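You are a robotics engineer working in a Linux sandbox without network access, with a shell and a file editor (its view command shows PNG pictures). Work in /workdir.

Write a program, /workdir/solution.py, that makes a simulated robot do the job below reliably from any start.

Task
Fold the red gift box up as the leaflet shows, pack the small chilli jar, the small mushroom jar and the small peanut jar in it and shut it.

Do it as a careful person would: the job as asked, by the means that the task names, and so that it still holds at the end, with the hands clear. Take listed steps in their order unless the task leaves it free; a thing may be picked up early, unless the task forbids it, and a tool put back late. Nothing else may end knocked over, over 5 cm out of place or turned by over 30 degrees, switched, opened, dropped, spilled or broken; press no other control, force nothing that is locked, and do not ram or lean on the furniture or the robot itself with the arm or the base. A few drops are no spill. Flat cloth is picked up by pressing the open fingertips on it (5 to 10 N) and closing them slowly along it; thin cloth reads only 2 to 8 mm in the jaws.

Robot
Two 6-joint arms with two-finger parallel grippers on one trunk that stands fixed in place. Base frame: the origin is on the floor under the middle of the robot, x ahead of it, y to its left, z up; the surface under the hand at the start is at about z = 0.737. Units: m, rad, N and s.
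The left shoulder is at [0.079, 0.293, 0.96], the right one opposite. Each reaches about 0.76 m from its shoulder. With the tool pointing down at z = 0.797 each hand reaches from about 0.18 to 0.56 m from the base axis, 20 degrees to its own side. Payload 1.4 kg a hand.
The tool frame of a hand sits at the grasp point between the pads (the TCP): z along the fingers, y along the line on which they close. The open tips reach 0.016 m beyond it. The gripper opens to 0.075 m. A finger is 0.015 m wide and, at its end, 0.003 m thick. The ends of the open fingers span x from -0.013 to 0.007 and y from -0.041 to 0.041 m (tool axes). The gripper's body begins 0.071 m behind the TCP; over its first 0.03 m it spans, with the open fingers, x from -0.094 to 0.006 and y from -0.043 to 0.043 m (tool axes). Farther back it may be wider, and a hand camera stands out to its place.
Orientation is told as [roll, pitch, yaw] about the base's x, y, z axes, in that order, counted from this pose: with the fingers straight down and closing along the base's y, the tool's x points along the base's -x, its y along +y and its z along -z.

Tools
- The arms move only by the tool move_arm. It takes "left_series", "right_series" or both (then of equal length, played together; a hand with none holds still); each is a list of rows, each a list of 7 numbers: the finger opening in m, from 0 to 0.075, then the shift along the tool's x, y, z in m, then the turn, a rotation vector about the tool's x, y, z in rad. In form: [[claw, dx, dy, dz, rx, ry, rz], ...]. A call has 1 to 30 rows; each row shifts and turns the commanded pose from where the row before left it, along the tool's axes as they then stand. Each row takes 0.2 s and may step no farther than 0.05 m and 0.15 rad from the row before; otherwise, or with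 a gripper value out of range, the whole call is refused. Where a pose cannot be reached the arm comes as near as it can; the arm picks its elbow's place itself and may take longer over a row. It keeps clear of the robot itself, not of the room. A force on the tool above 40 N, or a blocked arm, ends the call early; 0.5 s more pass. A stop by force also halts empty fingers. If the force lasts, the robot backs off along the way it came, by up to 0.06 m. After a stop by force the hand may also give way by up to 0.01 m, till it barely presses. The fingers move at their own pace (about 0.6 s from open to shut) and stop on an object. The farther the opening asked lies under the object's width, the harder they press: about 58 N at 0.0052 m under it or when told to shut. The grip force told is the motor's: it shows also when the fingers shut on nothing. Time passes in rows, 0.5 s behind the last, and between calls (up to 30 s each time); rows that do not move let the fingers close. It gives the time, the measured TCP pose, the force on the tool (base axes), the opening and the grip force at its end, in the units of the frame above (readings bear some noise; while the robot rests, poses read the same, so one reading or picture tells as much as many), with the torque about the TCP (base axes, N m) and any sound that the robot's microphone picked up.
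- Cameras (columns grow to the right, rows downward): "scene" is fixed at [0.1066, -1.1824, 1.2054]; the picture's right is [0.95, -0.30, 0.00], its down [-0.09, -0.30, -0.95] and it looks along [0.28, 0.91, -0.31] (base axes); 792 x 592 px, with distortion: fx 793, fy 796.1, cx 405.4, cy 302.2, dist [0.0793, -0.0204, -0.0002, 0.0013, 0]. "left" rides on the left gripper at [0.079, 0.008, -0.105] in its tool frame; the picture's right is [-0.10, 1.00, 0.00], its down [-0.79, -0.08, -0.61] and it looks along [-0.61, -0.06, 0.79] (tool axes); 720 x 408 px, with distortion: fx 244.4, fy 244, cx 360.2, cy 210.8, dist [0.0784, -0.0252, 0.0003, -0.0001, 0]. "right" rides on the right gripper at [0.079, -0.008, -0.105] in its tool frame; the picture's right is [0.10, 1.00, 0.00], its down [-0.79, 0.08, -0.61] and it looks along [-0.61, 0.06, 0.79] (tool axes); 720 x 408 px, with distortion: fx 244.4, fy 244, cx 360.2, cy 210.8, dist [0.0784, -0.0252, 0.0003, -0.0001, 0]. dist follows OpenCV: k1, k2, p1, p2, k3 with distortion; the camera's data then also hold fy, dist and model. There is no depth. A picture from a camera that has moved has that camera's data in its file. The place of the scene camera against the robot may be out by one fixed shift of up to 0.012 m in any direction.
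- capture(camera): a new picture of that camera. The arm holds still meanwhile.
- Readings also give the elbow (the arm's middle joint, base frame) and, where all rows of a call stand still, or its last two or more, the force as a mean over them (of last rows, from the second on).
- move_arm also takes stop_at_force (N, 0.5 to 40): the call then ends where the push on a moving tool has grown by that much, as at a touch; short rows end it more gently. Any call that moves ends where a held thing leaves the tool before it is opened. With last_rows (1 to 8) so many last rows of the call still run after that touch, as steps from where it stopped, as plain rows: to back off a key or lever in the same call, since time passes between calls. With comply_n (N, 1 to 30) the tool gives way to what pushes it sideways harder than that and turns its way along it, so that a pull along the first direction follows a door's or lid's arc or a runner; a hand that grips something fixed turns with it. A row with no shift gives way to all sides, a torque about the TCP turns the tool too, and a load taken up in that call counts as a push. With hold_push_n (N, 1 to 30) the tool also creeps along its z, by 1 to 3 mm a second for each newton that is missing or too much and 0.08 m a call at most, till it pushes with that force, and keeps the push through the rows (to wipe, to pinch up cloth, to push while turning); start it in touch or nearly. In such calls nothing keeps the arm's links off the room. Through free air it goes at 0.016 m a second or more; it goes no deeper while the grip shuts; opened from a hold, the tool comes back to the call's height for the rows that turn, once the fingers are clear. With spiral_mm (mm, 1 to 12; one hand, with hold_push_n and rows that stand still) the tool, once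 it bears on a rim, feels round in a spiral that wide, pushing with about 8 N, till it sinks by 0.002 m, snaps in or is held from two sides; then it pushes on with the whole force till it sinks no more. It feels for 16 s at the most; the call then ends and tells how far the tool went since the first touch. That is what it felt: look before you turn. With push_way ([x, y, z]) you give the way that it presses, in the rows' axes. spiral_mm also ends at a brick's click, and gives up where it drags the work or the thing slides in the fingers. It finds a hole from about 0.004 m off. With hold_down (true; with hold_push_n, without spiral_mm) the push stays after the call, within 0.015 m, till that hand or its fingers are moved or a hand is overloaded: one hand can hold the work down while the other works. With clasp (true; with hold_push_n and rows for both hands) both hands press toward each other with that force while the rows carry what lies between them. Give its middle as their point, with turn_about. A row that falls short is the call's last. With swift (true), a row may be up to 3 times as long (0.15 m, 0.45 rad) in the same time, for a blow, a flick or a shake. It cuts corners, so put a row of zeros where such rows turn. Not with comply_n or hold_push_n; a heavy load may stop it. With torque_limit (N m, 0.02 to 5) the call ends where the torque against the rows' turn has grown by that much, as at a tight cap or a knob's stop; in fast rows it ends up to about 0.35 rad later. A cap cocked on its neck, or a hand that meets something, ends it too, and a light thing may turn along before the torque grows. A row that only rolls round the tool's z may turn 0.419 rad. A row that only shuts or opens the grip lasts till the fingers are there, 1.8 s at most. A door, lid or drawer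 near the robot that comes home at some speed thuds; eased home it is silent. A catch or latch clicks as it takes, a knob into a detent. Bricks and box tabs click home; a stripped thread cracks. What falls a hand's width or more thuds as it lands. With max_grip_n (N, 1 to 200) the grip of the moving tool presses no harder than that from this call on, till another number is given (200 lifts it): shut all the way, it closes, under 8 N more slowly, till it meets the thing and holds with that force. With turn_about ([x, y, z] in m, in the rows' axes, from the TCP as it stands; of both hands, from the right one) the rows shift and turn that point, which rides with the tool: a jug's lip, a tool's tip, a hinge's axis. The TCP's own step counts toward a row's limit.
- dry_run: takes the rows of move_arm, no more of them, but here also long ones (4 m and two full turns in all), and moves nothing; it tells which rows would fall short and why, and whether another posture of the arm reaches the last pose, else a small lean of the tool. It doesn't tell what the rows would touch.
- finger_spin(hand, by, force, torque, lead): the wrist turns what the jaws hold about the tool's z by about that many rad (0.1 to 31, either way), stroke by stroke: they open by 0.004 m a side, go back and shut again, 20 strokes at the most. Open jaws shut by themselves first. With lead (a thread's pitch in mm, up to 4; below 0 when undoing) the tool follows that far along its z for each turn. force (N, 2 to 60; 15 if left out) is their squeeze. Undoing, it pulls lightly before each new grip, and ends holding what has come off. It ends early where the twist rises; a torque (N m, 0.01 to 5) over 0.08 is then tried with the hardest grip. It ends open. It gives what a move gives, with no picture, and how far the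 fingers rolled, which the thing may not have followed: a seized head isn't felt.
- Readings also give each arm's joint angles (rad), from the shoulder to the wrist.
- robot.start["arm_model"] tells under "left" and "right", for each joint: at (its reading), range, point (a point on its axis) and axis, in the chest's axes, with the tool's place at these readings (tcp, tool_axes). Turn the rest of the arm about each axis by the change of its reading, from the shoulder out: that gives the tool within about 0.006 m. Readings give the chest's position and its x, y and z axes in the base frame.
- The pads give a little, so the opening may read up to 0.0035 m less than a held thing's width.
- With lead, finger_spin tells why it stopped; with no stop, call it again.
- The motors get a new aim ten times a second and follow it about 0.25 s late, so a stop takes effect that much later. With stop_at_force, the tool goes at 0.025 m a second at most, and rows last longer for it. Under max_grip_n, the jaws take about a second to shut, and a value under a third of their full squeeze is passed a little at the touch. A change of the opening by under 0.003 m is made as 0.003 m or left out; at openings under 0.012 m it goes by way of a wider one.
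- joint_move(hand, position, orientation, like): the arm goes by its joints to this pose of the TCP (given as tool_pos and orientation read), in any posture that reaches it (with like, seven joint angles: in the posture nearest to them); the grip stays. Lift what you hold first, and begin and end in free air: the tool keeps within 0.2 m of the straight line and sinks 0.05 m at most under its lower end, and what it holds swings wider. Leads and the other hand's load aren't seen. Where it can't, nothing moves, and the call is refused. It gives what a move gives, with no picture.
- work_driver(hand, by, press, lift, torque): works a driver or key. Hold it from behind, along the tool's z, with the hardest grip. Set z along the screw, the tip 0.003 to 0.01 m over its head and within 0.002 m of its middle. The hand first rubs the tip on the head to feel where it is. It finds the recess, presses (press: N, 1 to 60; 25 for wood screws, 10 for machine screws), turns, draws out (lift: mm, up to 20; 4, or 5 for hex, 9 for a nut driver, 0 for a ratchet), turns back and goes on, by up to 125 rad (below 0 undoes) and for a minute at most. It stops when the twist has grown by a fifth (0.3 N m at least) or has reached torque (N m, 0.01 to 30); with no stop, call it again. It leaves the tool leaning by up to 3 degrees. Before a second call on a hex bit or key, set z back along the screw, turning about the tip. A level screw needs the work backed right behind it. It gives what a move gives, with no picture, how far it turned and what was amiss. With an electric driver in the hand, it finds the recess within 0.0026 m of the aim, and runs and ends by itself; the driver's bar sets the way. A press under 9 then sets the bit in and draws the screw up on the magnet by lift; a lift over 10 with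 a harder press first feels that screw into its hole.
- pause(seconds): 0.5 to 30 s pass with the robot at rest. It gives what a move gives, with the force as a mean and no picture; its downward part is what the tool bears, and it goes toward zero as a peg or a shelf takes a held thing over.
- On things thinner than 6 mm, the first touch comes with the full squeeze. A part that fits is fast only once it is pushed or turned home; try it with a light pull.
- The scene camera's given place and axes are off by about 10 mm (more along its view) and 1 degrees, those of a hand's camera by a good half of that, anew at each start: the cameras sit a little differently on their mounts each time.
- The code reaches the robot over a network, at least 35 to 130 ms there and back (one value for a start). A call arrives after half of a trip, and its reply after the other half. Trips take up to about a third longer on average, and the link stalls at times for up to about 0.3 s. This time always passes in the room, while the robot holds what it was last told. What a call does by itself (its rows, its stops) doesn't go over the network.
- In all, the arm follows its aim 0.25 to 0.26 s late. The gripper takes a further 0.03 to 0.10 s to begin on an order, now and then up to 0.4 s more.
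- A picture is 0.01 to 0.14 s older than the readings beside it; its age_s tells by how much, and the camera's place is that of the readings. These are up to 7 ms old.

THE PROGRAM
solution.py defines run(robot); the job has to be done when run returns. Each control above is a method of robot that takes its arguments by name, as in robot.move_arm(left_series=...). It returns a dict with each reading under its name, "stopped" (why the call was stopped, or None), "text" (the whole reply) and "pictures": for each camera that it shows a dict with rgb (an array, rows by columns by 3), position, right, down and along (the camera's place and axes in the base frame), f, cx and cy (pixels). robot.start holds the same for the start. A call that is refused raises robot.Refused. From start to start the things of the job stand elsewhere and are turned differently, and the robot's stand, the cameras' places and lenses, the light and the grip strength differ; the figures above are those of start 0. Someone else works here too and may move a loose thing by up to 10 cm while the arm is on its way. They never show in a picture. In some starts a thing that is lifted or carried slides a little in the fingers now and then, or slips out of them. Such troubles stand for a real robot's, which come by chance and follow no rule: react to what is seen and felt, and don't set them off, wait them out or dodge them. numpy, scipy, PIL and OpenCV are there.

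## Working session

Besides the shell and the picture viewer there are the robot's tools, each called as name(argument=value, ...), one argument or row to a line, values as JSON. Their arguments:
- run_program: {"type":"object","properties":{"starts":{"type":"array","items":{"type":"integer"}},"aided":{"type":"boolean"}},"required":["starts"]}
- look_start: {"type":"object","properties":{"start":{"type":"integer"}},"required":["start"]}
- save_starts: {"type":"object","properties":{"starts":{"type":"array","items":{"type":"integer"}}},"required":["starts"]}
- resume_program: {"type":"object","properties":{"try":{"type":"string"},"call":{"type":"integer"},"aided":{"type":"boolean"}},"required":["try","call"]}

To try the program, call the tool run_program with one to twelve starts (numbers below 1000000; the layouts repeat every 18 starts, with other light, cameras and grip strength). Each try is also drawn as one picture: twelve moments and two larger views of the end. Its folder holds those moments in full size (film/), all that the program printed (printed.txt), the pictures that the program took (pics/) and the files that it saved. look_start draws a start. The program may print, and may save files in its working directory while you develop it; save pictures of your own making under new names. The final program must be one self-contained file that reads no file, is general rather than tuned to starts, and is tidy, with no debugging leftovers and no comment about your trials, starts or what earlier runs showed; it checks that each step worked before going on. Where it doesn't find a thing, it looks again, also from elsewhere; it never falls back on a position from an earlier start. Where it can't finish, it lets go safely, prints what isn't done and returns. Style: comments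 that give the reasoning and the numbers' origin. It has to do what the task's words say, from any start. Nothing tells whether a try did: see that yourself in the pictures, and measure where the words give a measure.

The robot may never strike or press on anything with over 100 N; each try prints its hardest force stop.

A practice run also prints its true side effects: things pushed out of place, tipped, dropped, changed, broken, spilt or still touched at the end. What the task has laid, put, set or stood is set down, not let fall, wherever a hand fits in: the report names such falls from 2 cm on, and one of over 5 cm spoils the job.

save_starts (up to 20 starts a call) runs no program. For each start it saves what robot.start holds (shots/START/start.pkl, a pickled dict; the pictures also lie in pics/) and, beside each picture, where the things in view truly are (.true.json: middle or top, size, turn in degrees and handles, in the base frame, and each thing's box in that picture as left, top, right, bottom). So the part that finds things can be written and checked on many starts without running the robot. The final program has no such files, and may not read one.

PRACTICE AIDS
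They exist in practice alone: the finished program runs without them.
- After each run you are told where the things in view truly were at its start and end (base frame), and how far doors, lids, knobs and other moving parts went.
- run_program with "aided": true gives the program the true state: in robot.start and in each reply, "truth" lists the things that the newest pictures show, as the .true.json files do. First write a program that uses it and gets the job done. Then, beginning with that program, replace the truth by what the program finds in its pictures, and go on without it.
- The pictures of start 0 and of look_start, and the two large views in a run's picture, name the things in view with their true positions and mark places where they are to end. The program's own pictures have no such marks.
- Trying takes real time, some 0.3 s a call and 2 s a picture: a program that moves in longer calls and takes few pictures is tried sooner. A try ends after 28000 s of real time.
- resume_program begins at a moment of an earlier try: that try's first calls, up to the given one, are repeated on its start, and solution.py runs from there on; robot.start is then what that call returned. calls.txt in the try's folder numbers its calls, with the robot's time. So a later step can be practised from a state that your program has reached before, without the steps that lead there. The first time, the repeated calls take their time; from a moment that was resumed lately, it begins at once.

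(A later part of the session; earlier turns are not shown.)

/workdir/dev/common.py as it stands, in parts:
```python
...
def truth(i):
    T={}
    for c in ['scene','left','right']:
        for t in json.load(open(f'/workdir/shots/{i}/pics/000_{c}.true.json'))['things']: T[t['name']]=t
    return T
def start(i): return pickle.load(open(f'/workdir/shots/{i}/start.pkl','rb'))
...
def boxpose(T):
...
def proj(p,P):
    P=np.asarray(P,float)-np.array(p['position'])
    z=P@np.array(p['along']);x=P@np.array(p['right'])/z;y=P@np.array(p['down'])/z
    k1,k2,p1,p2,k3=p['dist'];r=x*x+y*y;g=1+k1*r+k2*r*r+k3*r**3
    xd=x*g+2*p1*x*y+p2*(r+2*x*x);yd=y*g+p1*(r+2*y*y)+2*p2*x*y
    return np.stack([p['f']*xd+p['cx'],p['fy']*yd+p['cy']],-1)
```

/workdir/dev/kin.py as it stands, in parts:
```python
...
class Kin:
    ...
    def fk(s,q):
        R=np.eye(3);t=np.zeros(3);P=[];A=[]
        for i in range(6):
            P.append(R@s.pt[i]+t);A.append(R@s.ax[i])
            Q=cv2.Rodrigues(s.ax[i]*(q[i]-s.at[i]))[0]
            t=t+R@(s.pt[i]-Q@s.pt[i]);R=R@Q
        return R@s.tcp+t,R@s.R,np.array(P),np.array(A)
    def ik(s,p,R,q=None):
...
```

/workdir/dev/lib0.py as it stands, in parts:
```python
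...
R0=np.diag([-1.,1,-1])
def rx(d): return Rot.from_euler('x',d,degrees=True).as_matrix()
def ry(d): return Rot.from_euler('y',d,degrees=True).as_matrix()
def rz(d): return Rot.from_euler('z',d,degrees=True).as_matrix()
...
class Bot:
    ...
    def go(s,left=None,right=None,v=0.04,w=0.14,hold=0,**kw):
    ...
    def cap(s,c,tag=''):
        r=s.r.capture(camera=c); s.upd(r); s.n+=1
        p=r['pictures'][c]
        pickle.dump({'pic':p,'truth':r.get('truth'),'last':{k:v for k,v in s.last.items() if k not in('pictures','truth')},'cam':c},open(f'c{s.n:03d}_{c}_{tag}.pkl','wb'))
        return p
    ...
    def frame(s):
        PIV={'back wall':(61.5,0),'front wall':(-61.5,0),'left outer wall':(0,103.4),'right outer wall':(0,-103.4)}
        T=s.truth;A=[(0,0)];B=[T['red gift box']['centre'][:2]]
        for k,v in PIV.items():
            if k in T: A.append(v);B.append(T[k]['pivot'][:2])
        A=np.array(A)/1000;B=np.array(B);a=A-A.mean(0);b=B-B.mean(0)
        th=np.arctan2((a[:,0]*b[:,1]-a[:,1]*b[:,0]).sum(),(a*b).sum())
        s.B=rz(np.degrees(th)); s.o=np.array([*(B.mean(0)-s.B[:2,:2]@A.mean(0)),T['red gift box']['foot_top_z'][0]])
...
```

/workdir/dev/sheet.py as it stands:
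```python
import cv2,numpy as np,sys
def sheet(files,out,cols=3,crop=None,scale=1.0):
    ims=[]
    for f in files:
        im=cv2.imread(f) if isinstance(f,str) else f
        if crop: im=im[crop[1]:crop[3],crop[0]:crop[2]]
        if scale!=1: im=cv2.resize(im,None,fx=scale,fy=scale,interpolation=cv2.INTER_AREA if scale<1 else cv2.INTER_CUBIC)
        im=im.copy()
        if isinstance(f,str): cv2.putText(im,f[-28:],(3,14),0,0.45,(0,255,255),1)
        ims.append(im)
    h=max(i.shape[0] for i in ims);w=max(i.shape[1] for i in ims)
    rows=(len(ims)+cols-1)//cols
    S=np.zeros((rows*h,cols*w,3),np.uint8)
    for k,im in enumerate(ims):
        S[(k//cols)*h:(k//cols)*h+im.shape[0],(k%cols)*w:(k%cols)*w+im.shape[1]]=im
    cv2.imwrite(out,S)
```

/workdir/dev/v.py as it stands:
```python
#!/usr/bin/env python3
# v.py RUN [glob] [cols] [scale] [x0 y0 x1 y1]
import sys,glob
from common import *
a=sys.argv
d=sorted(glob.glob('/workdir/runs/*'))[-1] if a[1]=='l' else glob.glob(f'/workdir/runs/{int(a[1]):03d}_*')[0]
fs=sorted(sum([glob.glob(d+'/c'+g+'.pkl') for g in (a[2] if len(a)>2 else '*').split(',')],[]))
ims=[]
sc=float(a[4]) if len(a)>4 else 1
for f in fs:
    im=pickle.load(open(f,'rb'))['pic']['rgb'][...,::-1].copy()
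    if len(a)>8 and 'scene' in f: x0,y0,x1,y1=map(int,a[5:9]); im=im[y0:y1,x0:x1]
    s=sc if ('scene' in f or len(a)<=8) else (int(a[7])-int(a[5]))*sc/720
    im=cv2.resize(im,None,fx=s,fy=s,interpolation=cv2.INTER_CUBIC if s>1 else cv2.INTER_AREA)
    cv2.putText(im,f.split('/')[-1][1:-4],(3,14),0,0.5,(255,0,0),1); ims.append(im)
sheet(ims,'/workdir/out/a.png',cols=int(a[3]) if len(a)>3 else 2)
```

run_program(
  starts=[12],
  aided=true,
)

```text
start 12: the program ran to its end; ended at 78 s after 29 calls; force stops 0; side effects: giftbox front is still touched; giftbox left front ear is still touched; picture: runs/017_start12/film.png
truly, at the start (base frame, m): red gift box middle [0.41, 0.004, 0.737], turned -94.0 degrees; small chilli jar middle [0.498, 0.3, 0.755], turned -107.0 degrees; red gift box inside top [0.413, 0.003, 0.738], turned -94.0 degrees; small mushroom jar middle [0.661, 0.23, 0.755], turned -100.0 degrees; small peanut jar middle [0.446, -0.357, 0.755], turned 10.0 degrees; red gift box right front ear middle [0.309, -0.118, 0.737], turned to -0.0 degrees (shut 90.0, open 0.0); red gift box left front ear middle [0.325, 0.137, 0.737], turned to -0.0 degrees (shut 90.0, open 0.0); red gift box front wall middle [0.316, 0.01, 0.737], turned to 0.0 degrees (shut 90.0, open 0.0); red gift box right outer wall middle [0.401, -0.132, 0.737], turned to 0.0 degrees (shut 90.0, open 0.0); red gift box left outer wall middle [0.418, 0.139, 0.737], turned to 0.0 degrees (shut 90.0, open 0.0); red gift box left wall top middle [0.421, 0.175, 0.737], turned to 0.0 degrees (shut 90.0, open 0.0); red gift box right wall top middle [0.399, -0.168, 0.737], turned to 0.0 degrees (shut 90.0, open 0.0); red gift box left inner wall middle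 [0.423, 0.21, 0.737], turned to 0.0 degrees (shut 90.0, open 0.0); red gift box right inner wall middle [0.396, -0.203, 0.737], turned to 0.0 degrees (shut 90.0, open 0.0); red gift box right back ear middle [0.494, -0.129, 0.737], turned to 0.0 degrees (shut 90.0, open 0.0); red gift box left back ear middle [0.51, 0.125, 0.737], turned to 0.0 degrees (shut 90.0, open 0.0)
truly, at the end (base frame, m): red gift box middle [0.41, 0.006, 0.737], turned -94.0 degrees; small chilli jar middle [0.498, 0.3, 0.755], turned -107.0 degrees; red gift box inside top [0.414, 0.006, 0.738], turned -94.0 degrees; small mushroom jar middle [0.661, 0.23, 0.755], turned -100.0 degrees; small peanut jar middle [0.446, -0.357, 0.755], turned 10.0 degrees; red gift box left front ear middle [0.326, 0.14, 0.737], turned to -0.0 degrees (shut 90.0, open 0.0); red gift box right front ear middle [0.31, -0.09, 0.764], turned to 83.6 degrees (shut 90.0, open 0.0); red gift box right wall top middle [0.398, -0.165, 0.737], turned to -0.0 degrees (shut 90.0, open 0.0); red gift box right outer wall middle [0.401, -0.129, 0.737], turned to -0.0 degrees (shut 90.0, open 0.0); red gift box right inner wall middle [0.396, -0.2, 0.737], turned to -0.0 degrees (shut 90.0, open 0.0); red gift box left outer wall middle [0.419, 0.142, 0.737], turned to 0.0 degrees (shut 90.0, open 0.0); red gift box left wall top middle [0.421, 0.178, 0.737], turned to -0.0 degrees (shut 90.0, open 0.0); red gift box front wall middle [0.316, 0.013, 0.737], turned to 0.0 degrees (shut 90.0, open 0.0); red gift box left inner wall middle [0.424, 0.213, 0.737], turned to -0.0 degrees (shut 90.0, open 0.0); red gift box right back ear middle [0.494, -0.127, 0.737], turned to 0.0 degrees (shut 90.0, open 0.0); red gift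 box left back ear middle [0.511, 0.127, 0.737], turned to -0.0 degrees (shut 90.0, open 0.0)
truly, parts that move: red gift box right front ear turns from 90 (shut) to 0 (open) degrees: -0 at the start, -0 to 162.9 on the way, 83.6 at the end; red gift box left front ear turns from 90 (shut) to 0 (open) degrees: -0 at the start, -0 to -0 on the way, -0 at the end; red gift box front wall turns from 90 (shut) to 0 (open) degrees: 0 at the start, 0 to 0 on the way, 0 at the end; red gift box right outer wall turns from 90 (shut) to 0 (open) degrees: 0 at the start, 0 to 0 on the way, -0 at the end; red gift box left outer wall turns from 90 (shut) to 0 (open) degrees: 0 at the start, 0 to 0 on the way, 0 at the end; red gift box left wall top turns from 90 (shut) to 0 (open) degrees: 0 at the start, 0 to 0 on the way, -0 at the end; red gift box right wall top turns from 90 (shut) to 0 (open) degrees: 0 at the start, 0 to 0 on the way, -0 at the end; red gift box left inner wall turns from 90 (shut) to 0 (open) degrees: 0 at the start, 0 to 0 on the way, -0 at the end
    [-122.   21.] [-142.    15.7] [-0.5 -2.3] 14.6 0
    [-120.   29.] [-139.4   23.8] [-2.7 -0.6] 23.4 0
    [-118.   37.] [-123.9   34.2] [-0.1 -0.7] 6.7 0
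    [-114.   43.] [-118.1   40. ] [ 0.2 -0.5] 6.7 0
back    [-165.   43.] [-165.1   40.7] [ 1.6 -0.8] 6.7 0
    [-125.    6.] [-132.5    6.3] [-2.5  3.9] 18.8 0
back    [-175.    6.] [-175.4    5.1] [1.4 0.3] 8.9 0
    [-114.   27.] [-145.6    7.5] [-12.9   1.7] 6.9 1
back    [-150.    8.] [-150.8    6.3] [-0.1 -0.5] 7.0 1
    [-104.   34.] [-141.4   13.8] [-13.    1.5] 13.7 2
back    [-150.    8.] [-150.8    6.8] [1.5 1.9] 7.2 2
    [-92.  36.] [-131.2   29.5] [-10.5   4.9] 33.8 2
back    [-150.    8.] [-150.2    8.1] [0.4 1.3] 9.4 2
    [-80.  34.] [-113.3   43.6] [-6.6  6.9] 59.8 3
back    [-150.    8.] [-149.2    7.6] [0.3 0.9] 19.9 3
    [-70.  27.] [-75.5  30. ] [-2.6  1.6] 106.6 3
back    [-150.    8.] [-148.6    8.5] [0.6 0.6] 53.2 3
rfe=53
    [-62.  18.] [-67.7  20.8] [-2.3  2.8] 130.8 3
back    [-150.    8.] [-149.1    8.4] [ 0.6 -1.1] 66.1 3
    [-58.   7.] [-60.   10.9] [-1.1  1.3] 162.9 3
back    [-150.    8.] [-150.1    8.3] [0.2 0.8] 83.6 2
```

```bash
cd /workdir
python3 - <<'E'
import sys; sys.path.insert(0,'dev')
from common import *
ims=[]
for i in range(18):
    s=start(i);x,y,th,z=boxpose(truth(i));p=s['pictures']['scene']
    k=2.6
    X,Y=np.meshgrid(np.arange(0,900,k)/1000,np.arange(550,-700,-k)/1000)
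    P=np.stack([X,Y,X*0+z],-1)
    uv=proj(p,P).astype(np.float32)
    uv[((P-p['position'])@p['along'])/np.linalg.norm(P-p['position'],axis=-1)<0.75]=-1
    im=cv2.remap(p['rgb'][...,::-1],uv[...,0],uv[...,1],cv2.INTER_LINEAR)
    for v in range(0,900,100): im[::3,int(v/k)]=(255,0,0)
    im[int(550/k),::3]=(255,0,0)
    cv2.putText(im,f'{i} {x:.2f}',(3,20),0,0.7,(0,255,255),2)
    ims.append(im)
sheet(ims,'out/a.png',cols=6)
E
```

```text
(no output)
```

View /workdir/out/a.png

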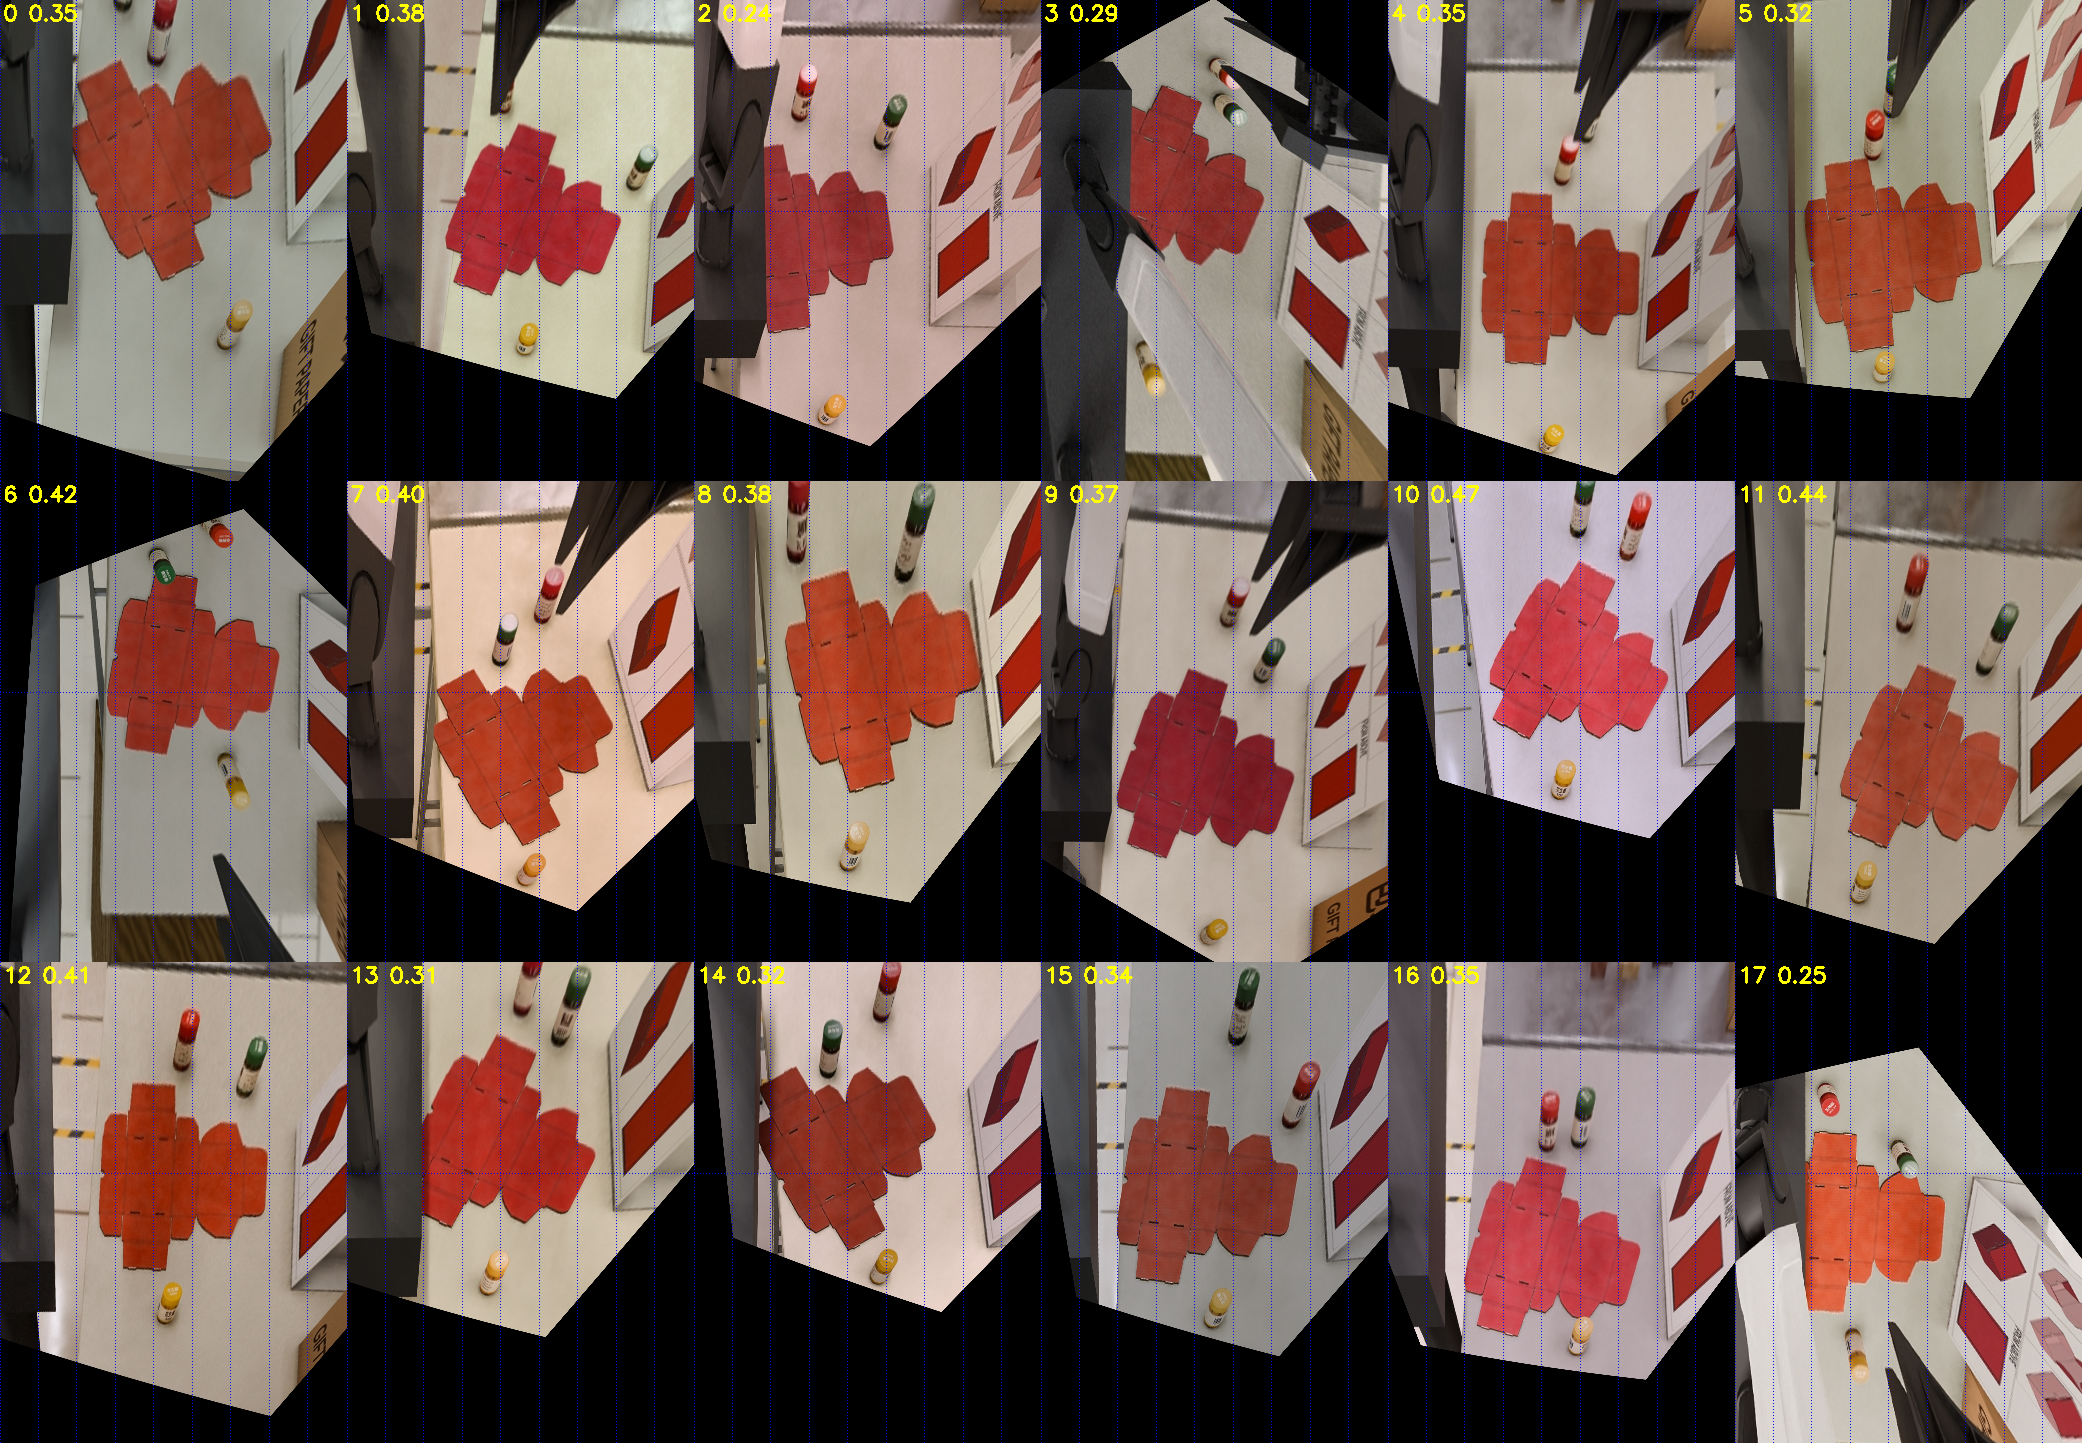

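```bash
cd /workdir
cat > dev/geo.py <<'E'
from kin import *
def hand_pts(g=0.075):
    """surface sample points of the hand in tool mm"""
    P=[]
    prof=[(16,-5,3),(8,-12,5.5),(-2,-20,8),(-12,-30,11),(-22,-40,14),(-37,-60,19),(-49,-90,23),(-60,-92,25)]
    for z,x0,t in prof:
        for x in np.linspace(7,x0,max(2,int((7-x0)/10))):
            for s in(-1,1):
                P+= [(x,s*g*500,z),(x,s*(g*500+t),z)]
    for z in(-63,-82):
        for x in np.linspace(-94,6,8):
            for y in np.linspace(-43,43,7): P.append((x,y,z))
    for z in np.linspace(-90,-170,7):
        for a in np.linspace(0,6.28,12,endpoint=False): P.append((-45+30*np.cos(a),30*np.sin(a),z))
    for x in np.linspace(-10,75,8): P.append((x,0,-120))
    for dx,dz in((16,0),(-16,0),(0,16),(0,-16)):
        for y in(-19,19): P.append((90+dx,y,-118+dz))
    return np.array(P,float)
def plat(P):
    d=np.stack([P[:,0]-0.15,np.maximum(P[:,2]-0.895,0.83-P[:,2])],1)
    return (np.linalg.norm(np.maximum(d,0),axis=1)+np.minimum(d.max(1),0)).min()
E
cat > solution.py <<'E'
import sys; sys.path.insert(0,'/workdir/dev')
from geo import *
np.set_printoptions(suppress=True)
def run(robot):
    b=Bot(robot); b.frame(); rng=np.random.default_rng(1); H=hand_pts()/1000
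    pickle.dump({k:v for k,v in robot.start.items() if k!='pictures'},open('start.pkl','wb'))
    log=[]
    for h,o,s in(('right','left',-1),('left','right',1)):
        K=Kin(robot.start,h)
        b.go(**{o:(np.array([0.3,-s*0.42,0.98]),R0,0.075)})
        q=K.at.copy(); n=0
        while n<16:
            R=rx(-s*rng.uniform(-10,55))@ry(-rng.uniform(-5,40))@rz(-s*rng.uniform(-70,110))@R0
            p=np.array([rng.uniform(0.27,0.55),s*rng.uniform(-0.05,0.28),rng.uniform(0.8,0.93)])
            q1,e=K.ik(p,R,q)
            if e>1e-3 or np.minimum(q1-K.rng[:,0],K.rng[:,1]-q1).min()<0.05: continue
            c=p+R@[0.079,0,-0.105]; a=R@[-0.4,0,0.92]; d=b.o+[0.04,0,0]-c
            if a@d/np.linalg.norm(d)<0.85: continue
            path=[K.fk(q+(q1-q)*t)[:2] for t in np.linspace(0,1,9)[1:]]
            if any(plat(pp+H@RR.T)<0.03 or (pp+H@RR.T)[:,2].min()<0.79 or (pp+H@RR.T)[:,0].max()>0.64 for pp,RR in path): continue
            b.go(**{h:path},hold=1,v=0.048); q=q1; n+=1; b.cap(h)
        b.go(**{h:[K.fk(q+(K.at-q)*t)[:2] for t in np.linspace(0,1,9)[1:]]})
        R=ry(-10)
        b.go(**{h:b.P(0,s*80,30,R,0)}); b.cap(h,'closed')
        for d in [(0,0,-10),(0,0,-35),(20,0,-35),(-20,0,-35),(0,25,-35),(0,-25,-35),(0,0,-35),(0,0,-10),(0,0,30)]:
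            b.go(**{h:b.P(d[0],s*80+d[1],d[2],R,0)},v=0.015,hold=3)
            log.append((h,[np.array(x) for x in b.cmd[h]],{k:v for k,v in b.last.items() if k!='truth'}))
            if d[2]==-35 and (d[0] or d[1]): b.cap(h,'load')
        b.go(**{h:b.P(0,s*150,200,R,0.075)})
    pickle.dump(log,open('log.pkl','wb'))
E
```

```text
(no output)
```

run_program(
  starts=[12,15,8,6],
  aided=true,
)

```text
start 12: the program ran to its end; ended at 156 s after 100 calls; force stops 0; side effects: none; picture: runs/018_start12/film.png
truly, at the start (base frame, m): red gift box middle [0.41, 0.004, 0.737], turned -94.0 degrees; small chilli jar middle [0.498, 0.3, 0.755], turned -107.0 degrees; red gift box inside top [0.413, 0.003, 0.738], turned -94.0 degrees; small mushroom jar middle [0.661, 0.23, 0.755], turned -100.0 degrees; small peanut jar middle [0.446, -0.357, 0.755], turned 10.0 degrees; red gift box right front ear middle [0.309, -0.118, 0.737], turned to -0.0 degrees (shut 90.0, open 0.0); red gift box left front ear middle [0.325, 0.137, 0.737], turned to -0.0 degrees (shut 90.0, open 0.0); red gift box front wall middle [0.316, 0.01, 0.737], turned to 0.0 degrees (shut 90.0, open 0.0); red gift box right outer wall middle [0.401, -0.132, 0.737], turned to 0.0 degrees (shut 90.0, open 0.0); red gift box left outer wall middle [0.418, 0.139, 0.737], turned to 0.0 degrees (shut 90.0, open 0.0); red gift box left wall top middle [0.421, 0.175, 0.737], turned to 0.0 degrees (shut 90.0, open 0.0); red gift box right wall top middle [0.399, -0.168, 0.737], turned to 0.0 degrees (shut 90.0, open 0.0); red gift box left inner wall middle [0.423, 0.21, 0.737], turned to 0.0 degrees (shut 90.0, open 0.0); red gift box right inner wall middle [0.396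, -0.203, 0.737], turned to 0.0 degrees (shut 90.0, open 0.0); red gift box right back ear middle [0.494, -0.129, 0.737], turned to 0.0 degrees (shut 90.0, open 0.0); red gift box left back ear middle [0.51, 0.125, 0.737], turned to 0.0 degrees (shut 90.0, open 0.0)
truly, at the end (base frame, m): red gift box middle [0.41, 0.004, 0.737], turned -94.0 degrees; small chilli jar middle [0.498, 0.3, 0.755], turned -107.0 degrees; red gift box inside top [0.414, 0.003, 0.738], turned -94.0 degrees; small mushroom jar middle [0.661, 0.23, 0.755], turned -100.0 degrees; small peanut jar middle [0.446, -0.357, 0.755], turned 10.0 degrees; red gift box left outer wall middle [0.418, 0.139, 0.737], turned to 0.0 degrees (shut 90.0, open 0.0); red gift box left wall top middle [0.421, 0.175, 0.737], turned to -0.0 degrees (shut 90.0, open 0.0); red gift box left inner wall middle [0.423, 0.21, 0.737], turned to -0.0 degrees (shut 90.0, open 0.0); red gift box left front ear middle [0.325, 0.137, 0.737], turned to 0.0 degrees (shut 90.0, open 0.0); red gift box left back ear middle [0.51, 0.125, 0.737], turned to 0.0 degrees (shut 90.0, open 0.0); red gift box front wall middle [0.316, 0.01, 0.737], turned to 0.0 degrees (shut 90.0, open 0.0); red gift box back wall middle [0.504, -0.002, 0.737], turned to 0.0 degrees (shut 90.0, open 0.0); red gift box left lid wing middle [0.604, 0.108, 0.737], turned to 0.0 degrees (shut 90.0, open 0.0); red gift box lid middle [0.596, -0.008, 0.737], turned to -0.0 degrees (shut 90.0, open 0.0); red gift box right inner wall middle [0.396, -0.203, 0.737], turned to 0.0 degrees (shut 90.0, open 0.0); red gift box right outer wall middle [0.401, -0.132, 0.737], turned to -0.0 degrees (shut 90.0, open 0.0)
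truly, parts that move: red gift box right front ear turns from 90 (shut) to 0 (open) degrees: -0 at the start, -0 to -0 on the way, 0 at the end; red gift box left front ear turns from 90 (shut) to 0 (open) degrees: -0 at the start, -0 to -0 on the way, 0 at the end; red gift box front wall turns from 90 (shut) to 0 (open) degrees: 0 at the start, 0 to 0 on the way, 0 at the end; red gift box right outer wall turns from 90 (shut) to 0 (open) degrees: 0 at the start, 0 to 0 on the way, -0 at the end; red gift box left outer wall turns from 90 (shut) to 0 (open) degrees: 0 at the start, 0 to 0 on the way, 0 at the end; red gift box left wall top turns from 90 (shut) to 0 (open) degrees: 0 at the start, 0 to 0 on the way, -0 at the end; red gift box right wall top turns from 90 (shut) to 0 (open) degrees: 0 at the start, 0 to 0 on the way, -0 at the end; red gift box left inner wall turns from 90 (shut) to 0 (open) degrees: 0 at the start, 0 to 0 on the way, -0 at the end

start 15: the program ran to its end; ended at 147 s after 100 calls; force stops 0; side effects: none; picture: runs/018_start15/film.png
truly, at the start (base frame, m): red gift box middle [0.342, -0.05, 0.736], turned -100.0 degrees; small chilli jar middle [0.638, 0.101, 0.754], turned 133.0 degrees; red gift box inside top [0.346, -0.051, 0.738], turned -100.0 degrees; small mushroom jar middle [0.505, 0.313, 0.754], turned -118.0 degrees; small peanut jar middle [0.442, -0.389, 0.754], turned 121.0 degrees; red gift box right outer wall middle [0.318, -0.184, 0.736], turned to 0.0 degrees (shut 90.0, open 0.0); red gift box left front ear middle [0.272, 0.091, 0.736], turned to -0.0 degrees (shut 90.0, open 0.0); red gift box left wall top middle [0.371, 0.119, 0.736], turned to 0.0 degrees (shut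 90.0, open 0.0); red gift box right back ear middle [0.411, -0.192, 0.736], turned to 0.0 degrees (shut 90.0, open 0.0); red gift box left outer wall middle [0.365, 0.084, 0.736], turned to 0.0 degrees (shut 90.0, open 0.0); red gift box right wall top middle [0.312, -0.219, 0.736], turned to 0.0 degrees (shut 90.0, open 0.0); red gift box left inner wall middle [0.377, 0.154, 0.736], turned to 0.0 degrees (shut 90.0, open 0.0); red gift box right inner wall middle [0.306, -0.254, 0.736], turned to 0.0 degrees (shut 90.0, open 0.0); red gift box back wall middle [0.435, -0.066, 0.736], turned to -0.0 degrees (shut 90.0, open 0.0); red gift box right front ear middle [0.229, -0.16, 0.736], turned to -0.0 degrees (shut 90.0, open 0.0); red gift box right lid wing middle [0.506, -0.197, 0.736], turned to 0.0 degrees (shut 90.0, open 0.0)
truly, at the end (base frame, m): red gift box middle [0.342, -0.05, 0.736], turned -100.0 degrees; small chilli jar middle [0.638, 0.101, 0.754], turned 133.0 degrees; red gift box inside top [0.346, -0.051, 0.738], turned -100.0 degrees; small mushroom jar middle [0.505, 0.313, 0.754], turned -118.0 degrees; small peanut jar middle [0.442, -0.389, 0.754], turned 121.0 degrees; red gift box left outer wall middle [0.365, 0.084, 0.737], turned to 0.0 degrees (shut 90.0, open 0.0); red gift box left wall top middle [0.371, 0.119, 0.737], turned to -0.0 degrees (shut 90.0, open 0.0); red gift box left inner wall middle [0.377, 0.154, 0.737], turned to -0.0 degrees (shut 90.0, open 0.0); red gift box left front ear middle [0.272, 0.091, 0.737], turned to 0.0 degrees (shut 90.0, open 0.0); red gift box left back ear middle [0.455, 0.06, 0.737], turned to 0.0 degrees (shut 90.0, open 0.0); red gift box front wall middle [0.25, -0.034, 0.737],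 turned to 0.0 degrees (shut 90.0, open 0.0); red gift box back wall middle [0.435, -0.066, 0.736], turned to -0.0 degrees (shut 90.0, open 0.0); red gift box left lid wing middle [0.546, 0.032, 0.737], turned to 0.0 degrees (shut 90.0, open 0.0); red gift box right inner wall middle [0.306, -0.254, 0.737], turned to -0.0 degrees (shut 90.0, open 0.0); red gift box right wall top middle [0.312, -0.219, 0.737], turned to -0.0 degrees (shut 90.0, open 0.0); red gift box lid middle [0.526, -0.082, 0.736], turned to -0.0 degrees (shut 90.0, open 0.0)
truly, parts that move: red gift box right outer wall turns from 90 (shut) to 0 (open) degrees: 0 at the start, 0 to 0 on the way, 0 at the end; red gift box left front ear turns from 90 (shut) to 0 (open) degrees: -0 at the start, -0 to -0 on the way, 0 at the end; red gift box left wall top turns from 90 (shut) to 0 (open) degrees: 0 at the start, 0 to 0 on the way, -0 at the end; red gift box right back ear turns from 90 (shut) to 0 (open) degrees: 0 at the start, 0 to 0 on the way, 0 at the end; red gift box left outer wall turns from 90 (shut) to 0 (open) degrees: 0 at the start, 0 to 0 on the way, 0 at the end; red gift box right wall top turns from 90 (shut) to 0 (open) degrees: 0 at the start, 0 to 0 on the way, -0 at the end; red gift box left inner wall turns from 90 (shut) to 0 (open) degrees: 0 at the start, 0 to 0 on the way, -0 at the end; red gift box right inner wall turns from 90 (shut) to 0 (open) degrees: 0 at the start, 0 to 0 on the way, -0 at the end

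start 8: the program ran to its end; ended at 150 s after 100 calls; force stops 0; side effects: none; picture: runs/018_start8/film.png
truly, at the start (base frame, m): red gift box middle [0.38, -0.031, 0.75], turned -75.0 degrees; small chilli jar middle [0.253, 0.26, 0.768], turned 31.0 degrees; red gift box inside top [0.383, -0.03, 0.752], turned -75.0 degrees; small mushroom jar middle [0.506, 0.216, 0.768], turned -145.0 degrees; small peanut jar middle [0.384, -0.439, 0.768], turned 117.0 degrees; red gift box right front ear middle [0.322, -0.177, 0.75], turned to -0.0 degrees (shut 90.0, open 0.0); red gift box left front ear middle [0.258, 0.07, 0.75], turned to -0.0 degrees (shut 90.0, open 0.0); red gift box front wall middle [0.289, -0.054, 0.75], turned to 0.0 degrees (shut 90.0, open 0.0); red gift box left outer wall middle [0.345, 0.101, 0.75], turned to 0.0 degrees (shut 90.0, open 0.0); red gift box right outer wall middle [0.414, -0.162, 0.75], turned to 0.0 degrees (shut 90.0, open 0.0); red gift box left wall top middle [0.336, 0.136, 0.75], turned to 0.0 degrees (shut 90.0, open 0.0); red gift box left inner wall middle [0.328, 0.17, 0.75], turned to 0.0 degrees (shut 90.0, open 0.0); red gift box right wall top middle [0.423, -0.197, 0.75], turned to 0.0 degrees (shut 90.0, open 0.0); red gift box right inner wall middle [0.432, -0.231, 0.75], turned to 0.0 degrees (shut 90.0, open 0.0); red gift box left back ear middle [0.437, 0.116, 0.75], turned to 0.0 degrees (shut 90.0, open 0.0); red gift box right back ear middle [0.501, -0.131, 0.75], turned to 0.0 degrees (shut 90.0, open 0.0)
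truly, at the end (base frame, m): red gift box middle [0.38, -0.031, 0.75], turned -75.0 degrees; small chilli jar middle [0.253, 0.26, 0.768], turned 31.0 degrees; red gift box inside top [0.384, -0.03, 0.752], turned -75.0 degrees; small mushroom jar middle [0.506, 0.216, 0.768], turned -145.0 degrees; small peanut jar middle [0.384, -0.439, 0.768], turned 117.0 degrees; red gift box left outer wall middle [0.346, 0.101, 0.75], turned to 0.0 degrees (shut 90.0, open 0.0); red gift box left wall top middle [0.337, 0.136, 0.75], turned to -0.0 degrees (shut 90.0, open 0.0); red gift box left inner wall middle [0.328, 0.17, 0.75], turned to -0.0 degrees (shut 90.0, open 0.0); red gift box left front ear middle [0.258, 0.07, 0.75], turned to 0.0 degrees (shut 90.0, open 0.0); red gift box left back ear middle [0.437, 0.116, 0.75], turned to 0.0 degrees (shut 90.0, open 0.0); red gift box front wall middle [0.289, -0.054, 0.75], turned to 0.0 degrees (shut 90.0, open 0.0); red gift box back wall middle [0.471, -0.007, 0.75], turned to 0.0 degrees (shut 90.0, open 0.0); red gift box left lid wing middle [0.532, 0.129, 0.75], turned to 0.0 degrees (shut 90.0, open 0.0); red gift box lid middle [0.56, 0.016, 0.75], turned to -0.0 degrees (shut 90.0, open 0.0); red gift box right inner wall middle [0.432, -0.231, 0.75], turned to 0.0 degrees (shut 90.0, open 0.0); red gift box right front ear middle [0.322, -0.177, 0.75], turned to 0.0 degrees (shut 90.0, open 0.0)
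truly, parts that move: red gift box right front ear turns from 90 (shut) to 0 (open) degrees: -0 at the start, -0 to -0 on the way, 0 at the end; red gift box left front ear turns from 90 (shut) to 0 (open) degrees: -0 at the start, -0 to -0 on the way, 0 at the end; red gift box front wall turns from 90 (shut) to 0 (open) degrees: 0 at the start, 0 to 0 on the way, 0 at the end; red gift box left outer wall turns from 90 (shut) to 0 (open) degrees: 0 at the start, 0 to 0 on the way, 0 at the end; red gift box right outer wall turns from 90 (shut) to 0 (open) degrees: 0 at the start, 0 to 0 on the way, -0 at the end; red gift box left wall top turns from 90 (shut) to 0 (open) degrees: 0 at the start, 0 to 0 on the way, -0 at the end; red gift box left inner wall turns from 90 (shut) to 0 (open) degrees: 0 at the start, 0 to 0 on the way, -0 at the end; red gift box right wall top turns from 90 (shut) to 0 (open) degrees: 0 at the start, 0 to 0 on the way, -0 at the end

start 6: the program ran to its end; ended at 154 s after 100 calls; force stops 0; side effects: none; picture: runs/018_start6/film.png
truly, at the start (base frame, m): red gift box middle [0.424, 0.042, 0.744], turned -100.0 degrees; small chilli jar middle [0.552, 0.414, 0.762], turned -179.0 degrees; red gift box inside top [0.428, 0.041, 0.745], turned -100.0 degrees; small mushroom jar middle [0.415, 0.327, 0.762], turned 114.0 degrees; small peanut jar middle [0.597, -0.227, 0.762], turned -14.0 degrees; red gift box right front ear middle [0.311, -0.068, 0.744], turned to -0.0 degrees (shut 90.0, open 0.0); red gift box left front ear middle [0.355, 0.183, 0.744], turned to -0.0 degrees (shut 90.0, open 0.0); red gift box left inner wall middle [0.46, 0.246, 0.744], turned to 0.0 degrees (shut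 90.0, open 0.0); red gift box front wall middle [0.332, 0.058, 0.744], turned to 0.0 degrees (shut 90.0, open 0.0); red gift box left wall top middle [0.454, 0.211, 0.744], turned to 0.0 degrees (shut 90.0, open 0.0); red gift box right outer wall middle [0.401, -0.092, 0.744], turned to 0.0 degrees (shut 90.0, open 0.0); red gift box left outer wall middle [0.448, 0.176, 0.744], turned to 0.0 degrees (shut 90.0, open 0.0); red gift box right wall top middle [0.395, -0.127, 0.744], turned to 0.0 degrees (shut 90.0, open 0.0); red gift box right inner wall middle [0.389, -0.162, 0.744], turned to 0.0 degrees (shut 90.0, open 0.0); red gift box left back ear middle [0.537, 0.152, 0.744], turned to 0.0 degrees (shut 90.0, open 0.0); red gift box right back ear middle [0.494, -0.099, 0.744], turned to 0.0 degrees (shut 90.0, open 0.0)
truly, at the end (base frame, m): red gift box middle [0.425, 0.042, 0.744], turned -100.0 degrees; small chilli jar middle [0.552, 0.414, 0.762], turned -179.0 degrees; red gift box inside top [0.428, 0.041, 0.745], turned -100.0 degrees; small mushroom jar middle [0.415, 0.327, 0.762], turned 114.0 degrees; small peanut jar middle [0.597, -0.227, 0.762], turned -14.0 degrees; red gift box left outer wall middle [0.448, 0.176, 0.744], turned to 0.0 degrees (shut 90.0, open 0.0); red gift box left wall top middle [0.454, 0.211, 0.744], turned to -0.0 degrees (shut 90.0, open 0.0); red gift box left inner wall middle [0.46, 0.246, 0.744], turned to -0.0 degrees (shut 90.0, open 0.0); red gift box left front ear middle [0.355, 0.184, 0.744], turned to 0.0 degrees (shut 90.0, open 0.0); red gift box left back ear middle [0.538, 0.152, 0.744], turned to 0.0 degrees (shut 90.0, open 0.0); red gift box front wall middle [0.332, 0.058, 0.744], turned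 to 0.0 degrees (shut 90.0, open 0.0); red gift box back wall middle [0.517, 0.026, 0.744], turned to -0.0 degrees (shut 90.0, open 0.0); red gift box left lid wing middle [0.629, 0.125, 0.744], turned to 0.0 degrees (shut 90.0, open 0.0); red gift box lid middle [0.608, 0.01, 0.744], turned to 0.0 degrees (shut 90.0, open 0.0); red gift box right outer wall middle [0.401, -0.092, 0.744], turned to -0.0 degrees (shut 90.0, open 0.0); red gift box right front ear middle [0.311, -0.068, 0.744], turned to -0.0 degrees (shut 90.0, open 0.0)
truly, parts that move: red gift box right front ear turns from 90 (shut) to 0 (open) degrees: -0 at the start, -0 to -0 on the way, -0 at the end; red gift box left front ear turns from 90 (shut) to 0 (open) degrees: -0 at the start, -0 to -0 on the way, 0 at the end; red gift box left inner wall turns from 90 (shut) to 0 (open) degrees: 0 at the start, 0 to 0 on the way, -0 at the end; red gift box front wall turns from 90 (shut) to 0 (open) degrees: 0 at the start, 0 to 0 on the way, 0 at the end; red gift box left wall top turns from 90 (shut) to 0 (open) degrees: 0 at the start, 0 to 0 on the way, -0 at the end; red gift box right outer wall turns from 90 (shut) to 0 (open) degrees: 0 at the start, 0 to 0 on the way, -0 at the end; red gift box left outer wall turns from 90 (shut) to 0 (open) degrees: 0 at the start, 0 to 0 on the way, 0 at the end; red gift box right wall top turns from 90 (shut) to 0 (open) degrees: 0 at the start, 0 to 0 on the way, -0 at the end
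```

```bash
cd /workdir && ls runs && python3 dev/v.py l '00*,01[0-2]*' 4 0.65
```

```text
002_start12
003_start15
004_start12
005_start12
006_start12
007_start12
008_start12
009_start12
010_start15
011_start15
012_start12
013_start12
014_start12
015_start12
016_start12
017_start12
018_start12
018_start15
018_start6
018_start8
```

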